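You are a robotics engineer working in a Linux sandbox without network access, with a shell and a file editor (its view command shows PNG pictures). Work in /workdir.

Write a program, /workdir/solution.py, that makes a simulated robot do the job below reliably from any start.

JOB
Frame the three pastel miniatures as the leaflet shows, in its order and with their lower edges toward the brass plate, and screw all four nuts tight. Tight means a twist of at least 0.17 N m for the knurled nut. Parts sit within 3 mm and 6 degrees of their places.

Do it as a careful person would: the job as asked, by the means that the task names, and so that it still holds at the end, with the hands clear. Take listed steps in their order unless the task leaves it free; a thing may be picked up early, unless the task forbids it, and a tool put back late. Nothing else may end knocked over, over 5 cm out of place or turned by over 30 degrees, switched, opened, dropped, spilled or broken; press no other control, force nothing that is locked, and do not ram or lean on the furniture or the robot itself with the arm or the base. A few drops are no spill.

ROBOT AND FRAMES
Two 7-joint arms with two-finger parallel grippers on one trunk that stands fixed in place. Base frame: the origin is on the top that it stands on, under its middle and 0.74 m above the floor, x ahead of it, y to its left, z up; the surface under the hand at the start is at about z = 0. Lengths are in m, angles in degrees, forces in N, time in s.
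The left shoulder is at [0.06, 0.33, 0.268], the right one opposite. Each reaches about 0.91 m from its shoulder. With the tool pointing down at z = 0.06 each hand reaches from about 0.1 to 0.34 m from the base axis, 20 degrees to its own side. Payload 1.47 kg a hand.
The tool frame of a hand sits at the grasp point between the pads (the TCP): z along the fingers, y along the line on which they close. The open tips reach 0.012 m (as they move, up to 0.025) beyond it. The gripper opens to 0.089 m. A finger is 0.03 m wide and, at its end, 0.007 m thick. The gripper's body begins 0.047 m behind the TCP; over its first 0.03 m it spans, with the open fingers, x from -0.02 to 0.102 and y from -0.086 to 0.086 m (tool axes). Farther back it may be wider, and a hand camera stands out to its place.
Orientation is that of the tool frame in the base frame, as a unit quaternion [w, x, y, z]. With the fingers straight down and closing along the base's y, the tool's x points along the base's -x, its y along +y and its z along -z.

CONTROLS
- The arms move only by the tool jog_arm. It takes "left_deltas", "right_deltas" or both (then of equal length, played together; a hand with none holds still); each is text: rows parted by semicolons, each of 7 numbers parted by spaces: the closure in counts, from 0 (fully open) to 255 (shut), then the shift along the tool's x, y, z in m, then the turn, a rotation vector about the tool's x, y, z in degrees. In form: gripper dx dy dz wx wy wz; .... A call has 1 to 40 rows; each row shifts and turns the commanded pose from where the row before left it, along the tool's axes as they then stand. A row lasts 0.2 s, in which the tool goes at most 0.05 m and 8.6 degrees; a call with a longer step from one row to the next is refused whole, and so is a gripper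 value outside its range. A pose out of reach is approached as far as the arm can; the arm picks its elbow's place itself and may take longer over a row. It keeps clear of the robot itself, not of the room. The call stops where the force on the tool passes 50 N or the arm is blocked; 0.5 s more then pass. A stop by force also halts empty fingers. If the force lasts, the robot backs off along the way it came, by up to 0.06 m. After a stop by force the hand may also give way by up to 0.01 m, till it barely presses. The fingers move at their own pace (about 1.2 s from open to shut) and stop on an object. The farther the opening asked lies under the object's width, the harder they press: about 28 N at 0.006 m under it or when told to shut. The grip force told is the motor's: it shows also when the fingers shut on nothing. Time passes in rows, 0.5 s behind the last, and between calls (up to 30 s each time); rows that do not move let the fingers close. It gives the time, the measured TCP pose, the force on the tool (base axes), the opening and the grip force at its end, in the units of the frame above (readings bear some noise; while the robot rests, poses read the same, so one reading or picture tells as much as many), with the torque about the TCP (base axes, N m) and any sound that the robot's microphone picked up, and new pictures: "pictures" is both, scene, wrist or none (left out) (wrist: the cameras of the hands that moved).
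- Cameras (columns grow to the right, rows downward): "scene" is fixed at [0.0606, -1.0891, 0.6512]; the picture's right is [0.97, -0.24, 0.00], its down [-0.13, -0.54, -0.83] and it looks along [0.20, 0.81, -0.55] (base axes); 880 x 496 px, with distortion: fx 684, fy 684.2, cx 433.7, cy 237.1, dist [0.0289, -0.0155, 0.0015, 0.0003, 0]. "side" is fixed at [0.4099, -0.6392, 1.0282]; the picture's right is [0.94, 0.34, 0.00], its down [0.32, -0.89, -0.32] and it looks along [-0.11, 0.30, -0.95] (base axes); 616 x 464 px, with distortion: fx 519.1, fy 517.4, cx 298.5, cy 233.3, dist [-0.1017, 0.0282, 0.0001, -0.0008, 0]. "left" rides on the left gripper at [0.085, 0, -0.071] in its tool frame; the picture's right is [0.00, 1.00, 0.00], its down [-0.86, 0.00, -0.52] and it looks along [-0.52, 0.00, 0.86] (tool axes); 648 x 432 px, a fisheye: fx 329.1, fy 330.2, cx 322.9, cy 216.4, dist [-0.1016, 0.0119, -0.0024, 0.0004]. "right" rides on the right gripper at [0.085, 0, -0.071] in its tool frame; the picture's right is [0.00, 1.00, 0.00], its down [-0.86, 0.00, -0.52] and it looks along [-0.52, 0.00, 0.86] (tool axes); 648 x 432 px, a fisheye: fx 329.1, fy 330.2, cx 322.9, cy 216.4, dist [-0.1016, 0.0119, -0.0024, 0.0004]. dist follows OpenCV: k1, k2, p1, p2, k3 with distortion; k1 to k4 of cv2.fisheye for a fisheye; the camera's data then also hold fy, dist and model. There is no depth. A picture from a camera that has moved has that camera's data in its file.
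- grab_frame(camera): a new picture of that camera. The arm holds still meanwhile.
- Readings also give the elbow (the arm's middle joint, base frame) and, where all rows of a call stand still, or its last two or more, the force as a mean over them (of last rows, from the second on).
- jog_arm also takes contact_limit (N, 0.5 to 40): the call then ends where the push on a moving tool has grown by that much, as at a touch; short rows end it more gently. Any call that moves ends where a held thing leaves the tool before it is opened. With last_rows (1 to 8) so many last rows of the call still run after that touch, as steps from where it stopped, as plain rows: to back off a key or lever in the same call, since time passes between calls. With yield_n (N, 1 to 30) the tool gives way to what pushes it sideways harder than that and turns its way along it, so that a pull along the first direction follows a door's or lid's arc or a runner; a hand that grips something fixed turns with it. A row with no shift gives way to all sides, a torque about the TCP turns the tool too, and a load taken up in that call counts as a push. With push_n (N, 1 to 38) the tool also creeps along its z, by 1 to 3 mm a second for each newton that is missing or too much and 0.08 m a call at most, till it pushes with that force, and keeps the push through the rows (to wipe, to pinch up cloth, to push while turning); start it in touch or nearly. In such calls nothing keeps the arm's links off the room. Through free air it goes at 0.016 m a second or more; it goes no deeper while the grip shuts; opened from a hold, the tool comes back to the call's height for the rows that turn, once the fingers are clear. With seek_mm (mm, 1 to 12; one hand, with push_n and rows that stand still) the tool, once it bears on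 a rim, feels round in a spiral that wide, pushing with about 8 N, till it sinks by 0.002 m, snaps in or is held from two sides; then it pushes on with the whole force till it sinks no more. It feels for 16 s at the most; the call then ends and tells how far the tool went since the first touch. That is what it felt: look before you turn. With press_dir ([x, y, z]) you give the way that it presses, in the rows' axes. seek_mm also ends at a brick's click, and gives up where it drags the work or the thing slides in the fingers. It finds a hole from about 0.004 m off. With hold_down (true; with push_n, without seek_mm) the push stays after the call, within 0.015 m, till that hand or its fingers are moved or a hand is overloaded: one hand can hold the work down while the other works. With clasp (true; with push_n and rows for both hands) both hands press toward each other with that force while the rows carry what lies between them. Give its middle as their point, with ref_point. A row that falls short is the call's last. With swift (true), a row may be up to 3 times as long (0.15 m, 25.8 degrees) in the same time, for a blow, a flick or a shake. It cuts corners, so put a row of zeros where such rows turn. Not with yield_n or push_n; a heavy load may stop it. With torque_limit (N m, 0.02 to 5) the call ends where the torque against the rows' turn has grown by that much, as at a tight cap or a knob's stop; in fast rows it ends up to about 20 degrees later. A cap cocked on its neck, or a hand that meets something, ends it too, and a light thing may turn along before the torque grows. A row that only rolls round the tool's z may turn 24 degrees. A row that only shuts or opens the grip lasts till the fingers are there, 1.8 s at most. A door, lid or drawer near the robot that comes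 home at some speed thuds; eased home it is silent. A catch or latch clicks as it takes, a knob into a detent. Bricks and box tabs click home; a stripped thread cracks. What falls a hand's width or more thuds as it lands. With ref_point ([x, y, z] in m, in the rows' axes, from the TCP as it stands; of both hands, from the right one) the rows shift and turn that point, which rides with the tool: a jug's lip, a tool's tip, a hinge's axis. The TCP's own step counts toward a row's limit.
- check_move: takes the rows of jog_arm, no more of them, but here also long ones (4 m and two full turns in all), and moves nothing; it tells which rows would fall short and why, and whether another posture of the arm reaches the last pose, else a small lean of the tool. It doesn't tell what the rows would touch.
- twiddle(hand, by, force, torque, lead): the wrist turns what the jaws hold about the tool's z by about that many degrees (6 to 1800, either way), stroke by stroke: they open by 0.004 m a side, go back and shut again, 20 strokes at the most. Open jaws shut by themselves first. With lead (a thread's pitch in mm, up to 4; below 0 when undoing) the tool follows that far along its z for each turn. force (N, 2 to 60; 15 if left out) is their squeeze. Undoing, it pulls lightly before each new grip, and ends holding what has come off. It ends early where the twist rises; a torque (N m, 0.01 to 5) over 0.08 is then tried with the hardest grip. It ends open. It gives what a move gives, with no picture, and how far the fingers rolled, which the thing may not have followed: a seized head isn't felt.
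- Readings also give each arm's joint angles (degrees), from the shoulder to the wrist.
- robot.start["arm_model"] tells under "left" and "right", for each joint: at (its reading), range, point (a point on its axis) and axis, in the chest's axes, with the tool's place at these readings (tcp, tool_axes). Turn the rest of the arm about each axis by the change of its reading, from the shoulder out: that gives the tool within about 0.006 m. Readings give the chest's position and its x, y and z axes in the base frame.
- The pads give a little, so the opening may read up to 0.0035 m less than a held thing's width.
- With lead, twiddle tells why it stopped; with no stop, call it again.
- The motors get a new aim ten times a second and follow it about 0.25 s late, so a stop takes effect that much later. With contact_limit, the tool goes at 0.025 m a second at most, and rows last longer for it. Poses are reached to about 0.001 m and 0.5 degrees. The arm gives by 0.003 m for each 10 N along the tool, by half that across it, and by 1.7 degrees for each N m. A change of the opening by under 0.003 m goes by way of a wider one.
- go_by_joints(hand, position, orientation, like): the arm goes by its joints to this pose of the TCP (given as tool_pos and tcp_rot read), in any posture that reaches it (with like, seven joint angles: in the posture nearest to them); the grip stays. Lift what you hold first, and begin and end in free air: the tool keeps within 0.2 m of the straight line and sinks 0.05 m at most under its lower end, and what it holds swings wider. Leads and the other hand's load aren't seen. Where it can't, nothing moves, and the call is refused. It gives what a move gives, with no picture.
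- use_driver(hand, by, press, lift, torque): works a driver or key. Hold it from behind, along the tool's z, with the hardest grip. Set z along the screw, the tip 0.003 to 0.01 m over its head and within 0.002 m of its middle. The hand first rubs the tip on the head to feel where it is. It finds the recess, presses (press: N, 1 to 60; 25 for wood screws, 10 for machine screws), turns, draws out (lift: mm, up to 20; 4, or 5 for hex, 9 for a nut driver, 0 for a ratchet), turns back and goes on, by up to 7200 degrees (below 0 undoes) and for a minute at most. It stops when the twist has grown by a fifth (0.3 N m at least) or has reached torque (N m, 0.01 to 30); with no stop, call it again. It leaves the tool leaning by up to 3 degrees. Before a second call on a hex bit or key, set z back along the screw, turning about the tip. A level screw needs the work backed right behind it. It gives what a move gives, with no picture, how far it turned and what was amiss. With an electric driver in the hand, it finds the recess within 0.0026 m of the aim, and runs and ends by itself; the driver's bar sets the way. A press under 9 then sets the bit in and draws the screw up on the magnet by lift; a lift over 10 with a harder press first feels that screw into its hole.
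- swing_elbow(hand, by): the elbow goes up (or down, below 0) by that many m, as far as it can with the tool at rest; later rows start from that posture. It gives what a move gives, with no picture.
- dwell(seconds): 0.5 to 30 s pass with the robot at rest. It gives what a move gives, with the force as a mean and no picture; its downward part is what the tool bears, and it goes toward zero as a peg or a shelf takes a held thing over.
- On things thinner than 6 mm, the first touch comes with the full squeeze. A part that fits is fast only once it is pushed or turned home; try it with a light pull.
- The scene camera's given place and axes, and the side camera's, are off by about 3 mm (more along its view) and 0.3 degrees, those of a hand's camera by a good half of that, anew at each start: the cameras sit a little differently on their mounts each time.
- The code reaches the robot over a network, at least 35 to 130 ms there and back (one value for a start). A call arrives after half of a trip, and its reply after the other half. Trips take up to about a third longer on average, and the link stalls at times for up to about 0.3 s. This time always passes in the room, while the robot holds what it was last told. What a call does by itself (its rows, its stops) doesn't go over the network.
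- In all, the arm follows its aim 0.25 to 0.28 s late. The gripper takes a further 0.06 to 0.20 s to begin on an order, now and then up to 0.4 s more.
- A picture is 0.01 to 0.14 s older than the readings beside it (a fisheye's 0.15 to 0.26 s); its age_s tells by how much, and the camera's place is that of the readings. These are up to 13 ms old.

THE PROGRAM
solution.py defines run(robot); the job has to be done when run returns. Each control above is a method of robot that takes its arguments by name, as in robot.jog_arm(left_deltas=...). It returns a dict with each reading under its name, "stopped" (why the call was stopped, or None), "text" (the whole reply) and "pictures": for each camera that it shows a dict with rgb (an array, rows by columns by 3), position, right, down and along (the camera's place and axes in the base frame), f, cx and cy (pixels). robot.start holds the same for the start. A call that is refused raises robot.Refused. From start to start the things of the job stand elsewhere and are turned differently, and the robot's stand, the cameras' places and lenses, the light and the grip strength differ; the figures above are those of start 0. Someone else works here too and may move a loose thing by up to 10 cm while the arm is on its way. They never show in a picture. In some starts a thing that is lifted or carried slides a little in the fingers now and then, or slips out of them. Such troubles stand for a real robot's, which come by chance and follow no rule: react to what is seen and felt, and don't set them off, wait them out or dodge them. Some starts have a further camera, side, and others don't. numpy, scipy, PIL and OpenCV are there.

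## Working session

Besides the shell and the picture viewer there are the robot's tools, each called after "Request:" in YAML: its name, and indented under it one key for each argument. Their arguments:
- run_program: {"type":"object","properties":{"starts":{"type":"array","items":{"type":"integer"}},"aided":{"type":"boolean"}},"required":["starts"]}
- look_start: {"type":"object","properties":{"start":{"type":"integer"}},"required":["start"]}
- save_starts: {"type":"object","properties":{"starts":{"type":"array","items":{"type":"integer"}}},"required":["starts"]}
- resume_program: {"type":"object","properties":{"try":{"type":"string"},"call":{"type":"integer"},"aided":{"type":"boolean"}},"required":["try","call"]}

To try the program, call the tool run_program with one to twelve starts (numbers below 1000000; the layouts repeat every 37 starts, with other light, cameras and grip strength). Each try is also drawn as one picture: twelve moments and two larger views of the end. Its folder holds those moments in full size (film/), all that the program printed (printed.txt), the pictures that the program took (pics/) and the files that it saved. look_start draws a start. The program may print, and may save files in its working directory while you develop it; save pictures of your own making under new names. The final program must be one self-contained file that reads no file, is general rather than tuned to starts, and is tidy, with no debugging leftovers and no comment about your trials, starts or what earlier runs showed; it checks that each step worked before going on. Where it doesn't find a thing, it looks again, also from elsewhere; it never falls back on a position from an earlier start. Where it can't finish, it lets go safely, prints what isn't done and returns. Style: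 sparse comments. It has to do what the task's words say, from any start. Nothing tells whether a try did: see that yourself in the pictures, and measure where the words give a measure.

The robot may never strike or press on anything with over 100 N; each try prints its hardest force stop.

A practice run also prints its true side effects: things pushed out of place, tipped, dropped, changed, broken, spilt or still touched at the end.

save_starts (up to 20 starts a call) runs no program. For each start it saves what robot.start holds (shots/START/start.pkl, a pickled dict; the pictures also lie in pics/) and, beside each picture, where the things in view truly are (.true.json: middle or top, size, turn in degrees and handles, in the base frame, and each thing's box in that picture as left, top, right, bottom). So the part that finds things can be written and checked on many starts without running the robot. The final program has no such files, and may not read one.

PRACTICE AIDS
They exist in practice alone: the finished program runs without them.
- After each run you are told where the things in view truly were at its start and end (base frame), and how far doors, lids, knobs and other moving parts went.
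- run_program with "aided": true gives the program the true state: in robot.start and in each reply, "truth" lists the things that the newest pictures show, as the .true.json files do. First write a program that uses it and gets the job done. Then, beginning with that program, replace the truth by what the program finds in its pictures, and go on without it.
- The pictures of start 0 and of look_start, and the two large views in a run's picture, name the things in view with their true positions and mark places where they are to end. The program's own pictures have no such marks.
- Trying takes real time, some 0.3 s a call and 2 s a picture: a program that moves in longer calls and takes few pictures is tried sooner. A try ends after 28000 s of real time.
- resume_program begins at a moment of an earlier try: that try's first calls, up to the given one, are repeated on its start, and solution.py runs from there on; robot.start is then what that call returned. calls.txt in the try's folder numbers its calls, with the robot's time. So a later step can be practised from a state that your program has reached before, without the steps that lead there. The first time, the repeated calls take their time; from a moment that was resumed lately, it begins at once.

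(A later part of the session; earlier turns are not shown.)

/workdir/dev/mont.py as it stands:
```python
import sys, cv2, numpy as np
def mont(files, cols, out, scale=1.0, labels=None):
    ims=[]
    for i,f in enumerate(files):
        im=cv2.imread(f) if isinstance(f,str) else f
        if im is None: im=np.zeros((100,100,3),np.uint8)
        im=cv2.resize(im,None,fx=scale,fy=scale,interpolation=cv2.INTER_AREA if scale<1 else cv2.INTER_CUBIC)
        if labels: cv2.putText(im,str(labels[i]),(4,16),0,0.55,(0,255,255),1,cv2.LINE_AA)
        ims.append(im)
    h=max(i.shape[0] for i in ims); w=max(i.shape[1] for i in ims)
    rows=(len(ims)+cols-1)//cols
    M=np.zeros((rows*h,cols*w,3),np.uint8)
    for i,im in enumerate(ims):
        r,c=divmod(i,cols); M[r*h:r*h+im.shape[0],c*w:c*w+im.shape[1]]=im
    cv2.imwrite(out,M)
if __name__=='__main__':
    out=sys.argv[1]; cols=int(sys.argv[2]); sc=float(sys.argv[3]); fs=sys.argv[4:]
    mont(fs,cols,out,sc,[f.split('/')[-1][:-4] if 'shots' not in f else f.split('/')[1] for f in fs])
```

View /workdir/v/m2.png

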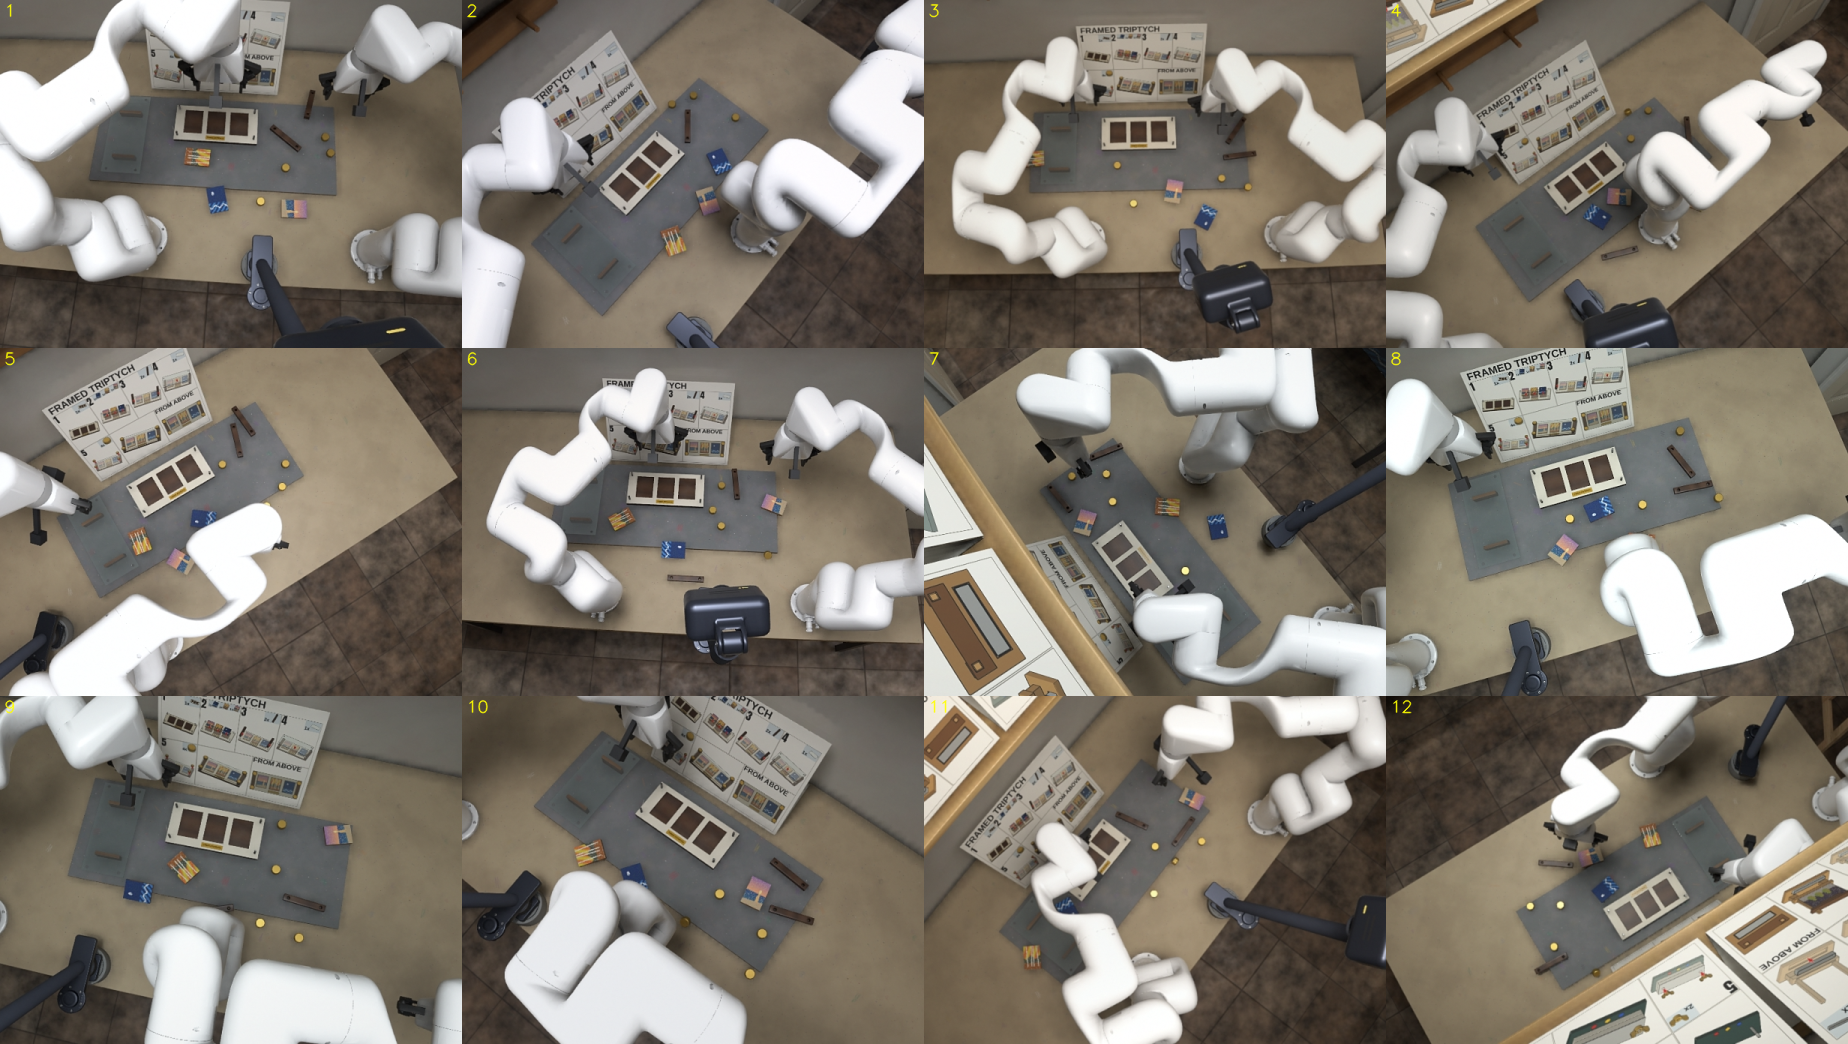

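View /workdir/v/m3.png

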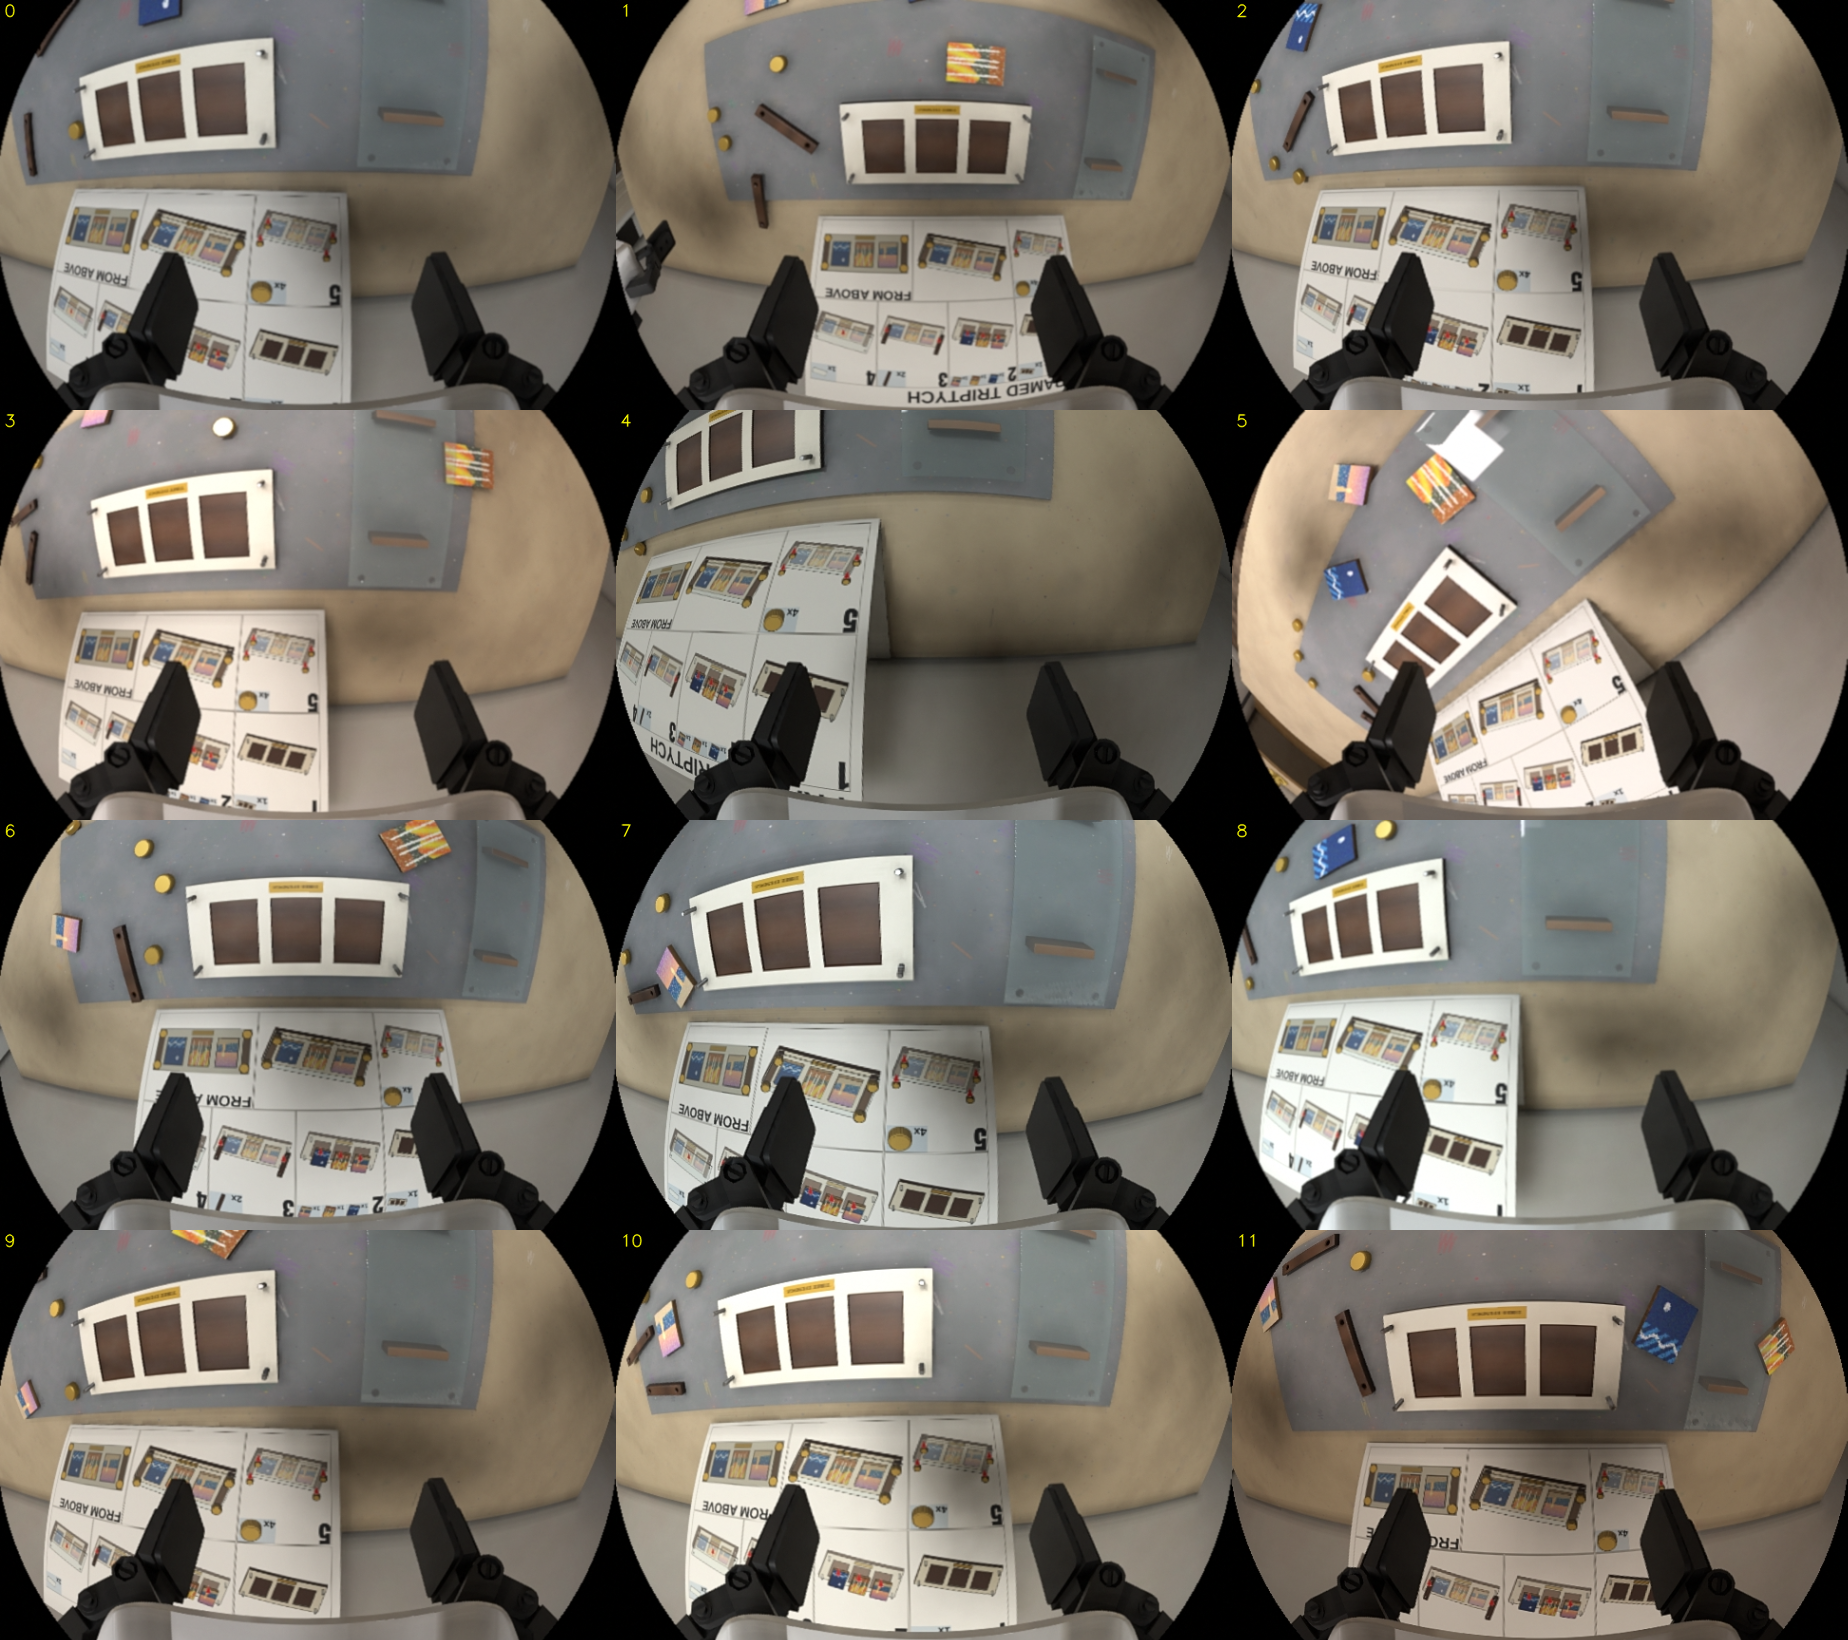

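```bash
cd /workdir; cat > dev/base0.py <<'E'
import numpy as np, cv2, time, json, pickle
from scipy.spatial.transform import Rotation as Rot

def qmat(q): return Rot.from_quat([q[1],q[2],q[3],q[0]]).as_matrix()
def Rz(d): return Rot.from_euler('z',d,degrees=True).as_matrix()
def Ry(d): return Rot.from_euler('y',d,degrees=True).as_matrix()
def Rx(d): return Rot.from_euler('x',d,degrees=True).as_matrix()
DOWN=np.array([[-1.,0,0],[0,1,0],[0,0,-1]])
class Bot:
    def __init__(s,robot):
        s.r=robot; s.last=robot.start; s.grip={'left':0,'right':0}
        s.cmd={h:s.pose(h) for h in ('left','right')}
    def pose(s,h): return np.array(s.last[h+'_tool_pos']),qmat(s.last[h+'_tcp_rot'])
    def rows(s,h,p,R,step=0.04,rstep=8,grip=None):
        p0,R0=s.cmd[h]; g=s.grip[h] if grip is None else grip
        rv=Rot.from_matrix(R0.T@R).as_rotvec(degrees=True)
        n=int(max(1,np.ceil(np.linalg.norm(p-p0)/step),np.ceil(np.linalg.norm(rv)/rstep)))
        out=[];Rc=R0
        for i in range(n):
            d=Rc.T@(p-p0)/n
            out.append('%d %.5f %.5f %.5f %.3f %.3f %.3f'%(g,*d,*(rv/n)))
            Rc=Rc@Rot.from_rotvec(rv/n,degrees=True).as_matrix()
        return out
    def move(s,h,p,R=None,step=0.04,rstep=8,grip=None,**kw):
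        p=np.array(p,float); R=s.cmd[h][1] if R is None else R
        rows=s.rows(h,p,R,step,rstep,grip)
        if grip is not None: s.grip[h]=grip
        for i in range(0,len(rows),40):
            r=s.r.jog_arm(**{h+'_deltas':';'.join(rows[i:i+40])},**kw); s.last={**s.last,**r}
        s.cmd[h]=(p,R)
        pm,Rm=s.pose(h)
        print(h,'->',np.round(p,4),'err',np.round((pm-p)*1000,1),np.round(Rot.from_matrix(Rm@R.T).as_rotvec(degrees=True),2),r['stopped'],r[h+'_ft_force'],r[h+'_opening'],r[h+'_joint angles'],r['time'])
        if r['stopped']: s.cmd[h]=(pm,Rm)
        return r
    def shot(s,h):
        return s.r.grab_frame(camera=h)
E
cat dev/base0.py > solution.py; cat >> solution.py <<'E'
def run(robot):
    import os,sys
    print(os.getcwd(), sys.version, os.cpu_count())
    b=Bot(robot)
    h='right'
    b.move('left',[0.35,0.25,0.3])
    r=b.move(h,[0.3,-0.55,0.3],DOWN)
    print(r['text']); print(list(r))
    b.move(h,[0.35,-0.25,0.25],DOWN)
    r=b.shot(h); print(r['text']); print(list(r))
    # leaflet: lean the tool forward
    R=Ry(-25)@DOWN
    b.move(h,[0.5,-0.25,0.17],R); b.shot(h)
    b.move(h,[0.5,-0.36,0.10],R); b.shot(h)
    b.move(h,[0.5,-0.14,0.10],R); b.shot(h)
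    b.move(h,[0.56,-0.14,0.20],R); b.shot(h)
    b.move(h,[0.56,-0.33,0.20],R); b.shot(h)
    b.move(h,[0.45,-0.25,0.16],DOWN); b.shot(h)
    b.move(h,[0.45,-0.25,0.09],DOWN); b.shot(h)
    b.move(h,[0.45,-0.35,0.08],DOWN); b.shot(h)
    b.move(h,[0.31,-0.25,0.07],DOWN); b.shot(h)
    b.move(h,[0.28,-0.145,0.07],DOWN); b.shot(h)
    b.move(h,[0.40,0.025,0.16],DOWN); b.shot(h)
    b.move(h,[0.49,0.025,0.08],DOWN); b.shot(h)
    b.move(h,[0.3,-0.446,0.15],DOWN)
    b.move(h,[0.29,-0.446,0.06],DOWN); b.shot(h)
    b.move(h,[0.31,-0.593,0.05],DOWN); b.shot(h)
    b.move(h,[0.31,-0.593,0.2],DOWN)
    for g in (40,80,120,160,200,230,255):
        b.move(h,[0.31,-0.593,0.2],DOWN,grip=g); b.shot(h)
E
```

```text
(no output)
```

Request:
run_program:
  starts: [0]
  aided: true

```text
start 0: the program ran to its end; ended at 42 s after 48 calls; force stops 0; side effects: none; picture: runs/003_start0/film.png
truly, at the start (base frame, m): sunset miniature middle [0.184, -0.234, 0.011], turned -121.0 degrees; birch miniature middle [0.252, -0.145, 0.016], turned -100.0 degrees; moonlight miniature middle [0.288, -0.25, 0.016], turned -90.0 degrees; spacer bar middle [0.444, -0.559, 0.017], turned -103.0 degrees; spacer bar middle [0.265, -0.446, 0.017], turned 31.0 degrees; acrylic pane middle [0.373, 0.025, 0.04], turned 0.0 degrees; knurled nut middle [0.441, -0.408, 0.018], turned -7.0 degrees; knurled nut middle [0.208, -0.348, 0.008], turned 40.0 degrees; knurled nut middle [0.192, -0.539, 0.008], turned -121.0 degrees; knurled nut middle [0.296, -0.593, 0.018], turned -168.0 degrees; frame back middle [0.428, -0.25, 0.03], turned -90.0 degrees; leaflet middle [0.643, -0.252, 0.133], turned -92.0 degrees; framing work board middle [0.373, -0.25, 0.019], turned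 -90.0 degrees
truly, at the end (base frame, m): sunset miniature middle [0.184, -0.234, 0.011], turned -121.0 degrees; birch miniature middle [0.252, -0.145, 0.016], turned -100.0 degrees; moonlight miniature middle [0.288, -0.25, 0.016], turned -90.0 degrees; spacer bar middle [0.444, -0.559, 0.017], turned -103.0 degrees; spacer bar middle [0.265, -0.446, 0.017], turned 31.0 degrees; acrylic pane middle [0.373, 0.025, 0.04], turned 0.0 degrees; knurled nut middle [0.441, -0.408, 0.018], turned -7.0 degrees; knurled nut middle [0.208, -0.348, 0.008], turned 40.0 degrees; knurled nut middle [0.192, -0.539, 0.008], turned -121.0 degrees; knurled nut middle [0.296, -0.593, 0.018], turned -168.0 degrees; framing work board middle [0.373, -0.25, 0.019], turned -90.0 degrees; frame back middle [0.428, -0.25, 0.03], turned -90.0 degrees; leaflet middle [0.643, -0.252, 0.133], turned -92.0 degrees
, 55.0, 58.6, 151.8] 19.8
right -> [ 0.45 -0.35  0.08] err [-1.7  0.5  0.1] [0.23 0.   0.11] None [-0.3, -0.5, 0.8] 0.0889 [-93.4, -41.4, 89.8, 140.5, 54.2, 54.9, 137.6] 21.0
right -> [ 0.31 -0.25  0.07] err [ 0.4  0.9 -0.5] [-0.11 -0.23  0.  ] None [0.0, 0.7, 0.4] 0.0889 [-39.4, -47.6, 67.8, 165.1, 57.0, 54.3, 157.5] 23.1
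right -> [ 0.28  -0.145  0.07 ] err [0.4 1.7 0.4] [-0.23 -0.11  0.  ] None [0.1, 0.4, 0.5] 0.0889 [-27.8, -52.6, 75.5, 159.3, 62.3, 60.0, 175.6] 24.4
right -> [0.4   0.025 0.16 ] err [-51.1 -70.8 -36.8] [-0.11  0.    0.  ] None [-0.7, 0.6, -0.4] 0.0889 [-50.6, -72.2, 78.7, 132.9, 69.2, 85.9, 175.4] 25.8
right -> [0.49  0.025 0.08 ] err [-140.3  -71.    42.2] [0. 0. 0.] None [0.2, -0.2, 0.1] 0.0889 [-50.8, -72.0, 78.9, 132.9, 69.4, 85.6, 175.3] 26.7
right -> [ 0.3   -0.446  0.15 ] err [-32.7 201.2   3.1] [0.11 0.   0.11] None [-0.1, -0.1, 0.1] 0.0889 [-36.1, -77.8, 51.6, 163.9, 50.1, 88.1, 156.4] 28.5
right -> [ 0.29  -0.446  0.06 ] err [-29.5 200.8  31.7] [-0.11  0.    0.  ] None [0.0, 0.1, -0.5] 0.0889 [-10.0, -51.3, 42.6, 173.9, 39.6, 55.9, 175.0] 30.3
right -> [ 0.31  -0.593  0.05 ] err [-30.6 202.2  32.7] [0.34 0.   0.  ] None [0.0, -0.3, 0.9] 0.0889 [-37.9, -40.0, 29.3, 174.1, 26.7, 45.4, 145.9] 31.8
right -> [ 0.31  -0.593  0.2  ] err [-26.8 200.5  33. ] [-0.11 -0.23  0.  ] None [-0.2, -0.1, 0.5] 0.0889 [-41.6, -54.9, 20.0, 155.5, 16.6, 77.9, 146.6] 33.2
right -> [ 0.31  -0.593  0.2  ] err [-26.9 200.5  32.7] [ 0.   -0.11  0.  ] None [0.7, -0.1, 0.3] 0.075 [-41.7, -54.8, 20.0, 155.5, 16.6, 78.0, 146.6] 34.4
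right -> [ 0.31  -0.593  0.2  ] err [-26.9 200.5  32.7] [ 0.   -0.11  0.  ] None [0.3, 0.6, 0.4] 0.0607 [-41.7, -54.8, 20.0, 155.5, 16.6, 78.0, 146.6] 35.7
right -> [ 0.31  -0.593  0.2  ] err [-26.9 200.5  32.6] [ 0.   -0.11  0.  ] None [0.2, 0.0, 0.8] 0.0467 [-41.7, -54.8, 20.0, 155.5, 16.6, 78.0, 146.6] 36.9
right -> [ 0.31  -0.593  0.2  ] err [-26.9 200.5  32.6] [ 0.   -0.11  0.  ] None [0.1, -0.6, -0.1] 0.0328 [-41.7, -54.8, 20.0, 155.5, 16.6, 78.0, 146.6] 38.2
right -> [ 0.31  -0.593  0.2  ] err [-26.9 200.5  32.6] [ 0.   -0.11  0.  ] None [-0.4, 0.1, 0.7] 0.0191 [-41.7, -54.8, 20.0, 155.5, 16.6, 78.0, 146.6] 39.4
right -> [ 0.31  -0.593  0.2  ] err [-26.9 200.5  32.5] [ 0.   -0.11  0.  ] None [-0.3, -0.8, -0.4] 0.0077 [-41.7, -54.8, 20.0, 155.5, 16.6, 77.9, 146.6] 40.5
right -> [ 0.31  -0.593  0.2  ] err [-26.9 200.5  32.5] [ 0.   -0.11  0.  ] None [0.0, 0.5, 0.4] 0.0003 [-41.7, -54.8, 20.0, 155.5, 16.6, 77.9, 146.6] 41.8
```

```bash
cd /workdir; ls runs/003_start0 runs/003_start0/pics | head -80; head -c 4500 runs/003_start0/printed.txt; head -20 runs/003_start0/calls.txt | cut -c1-200; cat runs/003_start0/pics/*true.json | head -c 600
```

```text
runs/003_start0:
calls.txt
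film
film.png
pics
printed.txt
solution.py

runs/003_start0/pics:
000_left.json
000_left.png
000_right.json
000_right.png
000_scene.json
000_scene.png
000_side.json
000_side.png
005_right.json
005_right.png
008_right.json
008_right.png
010_right.json
010_right.png
012_right.json
012_right.png
014_right.json
014_right.png
017_right.json
017_right.png
019_right.json
019_right.png
021_right.json
021_right.png
023_right.json
023_right.png
026_right.json
026_right.png
028_right.json
028_right.png
030_right.json
030_right.png
032_right.json
032_right.png
036_right.json
036_right.png
038_right.json
038_right.png
042_right.json
042_right.png
044_right.json
044_right.png
046_right.json
046_right.png
048_right.json
048_right.png
051_right.json
051_right.png
053_right.json
053_right.png
055_right.json
055_right.png
/workdir/runs/003_start0 3.13.15 (main, Aug  5 2026, 12:25:43) [GCC 15.3.0] 2
left -> [0.35 0.25 0.3 ] err [2.1 0.3 0.2] [0. 0. 0.] None [-0.4, 0.0, -0.3] 0.0888 [36.1, -36.5, -15.6, 136.0, -9.4, 79.6, -154.9] 3.2
right -> [ 0.3  -0.55  0.3 ] err [ 0.5 -0.5  2.1] [-0.11  0.11  0.  ] None [-0.8, -0.4, 0.1] 0.0889 [-73.6, -33.4, 23.9, 132.2, 13.1, 79.2, 124.2] 5.5
time: 5.5
left_tool_pos: [0.352, 0.2505, 0.3]
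left_tcp_rot: [0.0, 0.0, 1.0, 0.0]
left_ft_force: [0.0, 0.8, 0.2]
left_wrist_torque: [0.0, 0.03, -0.01]
left_opening: 0.0888
left_gripper_force: 0.1
left_joint angles: [36.1, -36.5, -15.6, 136.0, -9.4, 79.6, -154.9]
left_elbow: [-0.0418, 0.4207, 0.5315]
right_tool_pos: [0.3005, -0.5505, 0.3021]
right_tcp_rot: [-0.001, 0.0, 1.0, -0.001]
right_ft_force: [-0.8, -0.4, 0.1]
right_wrist_torque: [-0.03, 0.03, 0.03]
right_opening: 0.0889
right_gripper_force: 0.1
right_joint angles: [-73.6, -33.4, 23.9, 132.2, 13.1, 79.2, 124.2]
right_elbow: [0.0448, -0.2068, 0.5382]
right joints allow a turn about the tool's z of: [110.0, -360.0]
chest position: [0.0, -0.0, 0.2681]
chest axes: [[1.0, 0.0001, 0.0], [-0.0001, 1.0, 0.0], [0.0, 0.0, 1.0]]
['stopped', 'text', 'time', 'left_tool_pos', 'left_tcp_rot', 'left_ft_force', 'left_wrist_torque', 'left_opening', 'left_gripper_force', 'left_joint angles', 'left_elbow', 'right_tool_pos', 'right_tcp_rot', 'right_ft_force', 'right_wrist_torque', 'right_opening', 'right_gripper_force', 'right_joint angles', 'right_elbow', "right joints allow a turn about the tool's z of", 'chest position', 'chest axes', 'truth', 'pictures']
right -> [ 0.35 -0.25  0.25] err [ 0.3  1.4 -0.4] [0. 0. 0.] None [0.0, -0.2, 0.0] 0.0889 [-52.5, -59.7, 48.0, 140.9, 39.9, 88.5, 155.5] 8.5
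taken
['stopped', 'text', 'taken', 'truth', 'pictures']
right -> [ 0.5  -0.25  0.17] err [-0.4  1.9  1.9] [-0.02  0.18  0.11] None [0.0, 0.3, -0.6] 0.0889 [-65.4, -50.9, 75.3, 143.8, 70.2, 45.6, 144.2] 11.0
right -> [ 0.5  -0.36  0.1 ] err [-1.3  0.6  0.4] [0.17 0.18 0.27] None [0.2, -0.7, -0.2] 0.0889 [-88.0, -39.7, 88.8, 146.5, 85.1, 35.6, 115.6] 12.5
right -> [ 0.5  -0.14  0.1 ] err [-0.8 -0.7 -0.9] [-0.22  0.18 -0.05] None [0.0, 0.4, 0.5] 0.0889 [-66.8, -51.7, 96.5, 138.0, 77.1, 35.2, 156.4] 14.3
right -> [ 0.56 -0.14  0.2 ] err [-1.6 -0.8  0.7] [-0.02  0.29  0.11] None [0.2, 0.8, 0.9] 0.0889 [-72.8, -50.3, 85.4, 124.7, 61.3, 47.8, 162.8] 15.6
right -> [ 0.56 -0.33  0.2 ] err [-0.1  1.4 -0.7] [0.06 0.18 0.25] None [0.2, -0.5, 0.6] 0.0889 [-84.6, -38.4, 79.1, 133.2, 61.8, 43.3, 137.2] 17.2
right -> [ 0.45 -0.25  0.16] err [-1.9  0.7  1. ] [-0.11 -0.23  0.  ] None [-0.5, -0.3, 0.6] 0.0889 [-72.6, -46.0, 74.9, 134.8, 48.0, 68.8, 154.6] 18.7
right -> [ 0.45 -0.25  0.09] err [-1.7  1.2 -0.2] [0.   0.23 0.  ] None [-0.4, 0.5, -1.1] 0.0889 [-79.5, -44.3, 88.6, 138.4, 55.0, 58.6, 151.8] 19.8
right -> [ 0.45 -0.35  0.08] err [-1.7  0.5  0.1] [0.23 0.   0.11] None [-0.3, -0.5, 0.8] 0.0889 [-93.4, -41.4, 89.8, 140.5, 54.2, 54.9, 137.6] 21.0
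right -> [ 0.31 -0.25  0.07] err [ 0.4  0.9 -0.5] [-0.11 -0.23  0.  ] None [0.0, 0.7, 0.4] 0.0889 [-39.4, -47.6, 67.8, 165.1, 57.0, 54.3, 157.5] 23.1
right -> [ 0.28  -0.145  0.07 ] err [0.4 1.7 0.4] [-0.23 -0.11  0.  ] None [0.1, 0.4, 0.5] 0.0889 [-27.8, -52.6, 75.5, 159.3, 62.3, 60.0, 175.6] 24.4
right -> [0.4   0.025 0.16 ] err [-51.1 -70.8 -36.8] [-0.11  0.    0.  ] None [-0.7, 0.6, -0.4] 0.0889 [-50.6, -72.2, 78.7, 132.9, 69.2, 85.9, 175.4] 25.8
right -> [0.49  0.025 0.08 ] err [-140.3  -71.    42.2] [0. 0. 0.] None [0.2, -0.2, 0.1] 0.0889 [-50.8, -72.0, 78.9, 132.9, 69.4, 85.6, 175.3] 26.7
right -> [ 0.3   -0.446  0.15 ] err [-32.7 201.2   3.1] [0.11 0.   0.11] None [-0.1, -0.1, 0.1] 0.0889 [-36.1, -77.8, 51.6, 163.9, 50.1, 88.1, 156.4] 28.5
right -> [ 0.29  -0.446  0.06 ] err [-29.5 200.8  31.7] [-0.11  0.    0.  ] None [0.0, 0.1, -0.5] 0.0889 [-10.0, -51.3, 42.6, 173.9, 39.6, 55.9, 175.0] 30.3
right -> [ 0.31  -0.593  0.05 ] err [-30.6 202.2  32.7] [0.34 0.   0.  ] None [0.0, -0.3, 0.9] 0.0889 [-37.9, -40.0, 29.3, 174.1, 26.7, 45.4, 145.9] 31.8
right -> [ 0.31  -0.593  0.2  ] err [-26.8 200.5  33. ] [-0.11 -0.23  0.  ] None [-0.2, -0.1, 0.5] 0.0889 [-41.6, -54.9, 20.0, 155.5, 16.6, 77.9, 146.6] 33.2
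right -> [ 0.31  -0.593  0.2  ] err [-26.9 200.5  32.7] [ 0.   -0.11  0.  ] None [0.7, -0.1, 0.3] 0.075 [-41.7, -54.8, 20.0, 155.5, 16.6, 78.0, 146.6] 34.4
right -> [ 0.31  -0.593  0.2  ] err [-26.9 200.5  32.7] [ 0.   -0.11  0.  ] None [0.3, 0.6, 0.4] 0.0607 [-41.7, -54.8, 20.0, 155.5, 16.6, 78.0, 141 3.2 s jog_arm
2 5.5 s jog_arm
3 8.5 s jog_arm
4 8.6 s grab_frame
5 11.0 s jog_arm
6 11.1 s grab_frame
7 12.5 s jog_arm
8 12.5 s grab_frame
9 14.3 s jog_arm
10 14.4 s grab_frame
11 15.6 s jog_arm
12 15.7 s grab_frame
13 17.2 s jog_arm
14 17.3 s grab_frame
15 18.7 s jog_arm
16 18.8 s grab_frame
17 19.8 s jog_arm
18 19.8 s grab_frame
19 21.0 s jog_arm
20 21.1 s grab_framecat: 'runs/003_start0/pics/*true.json': No such file or directory
```

```bash
cd /workdir; python3 - <<'E'
import cv2,sys
sys.path.insert(0,'dev')
from mont import mont
P='runs/003_start0/pics/'
mont([cv2.rotate(cv2.imread(P+f'{i:03d}_right.png'),cv2.ROTATE_180) for i in (8,10,12,14,17,19)],2,'v/a.png',1.4)
mont([P+f'{i:03d}_right.png' for i in (21,23,26,28,55,51)],2,'v/b.png',1.4)
E
```

```text
(no output)
```

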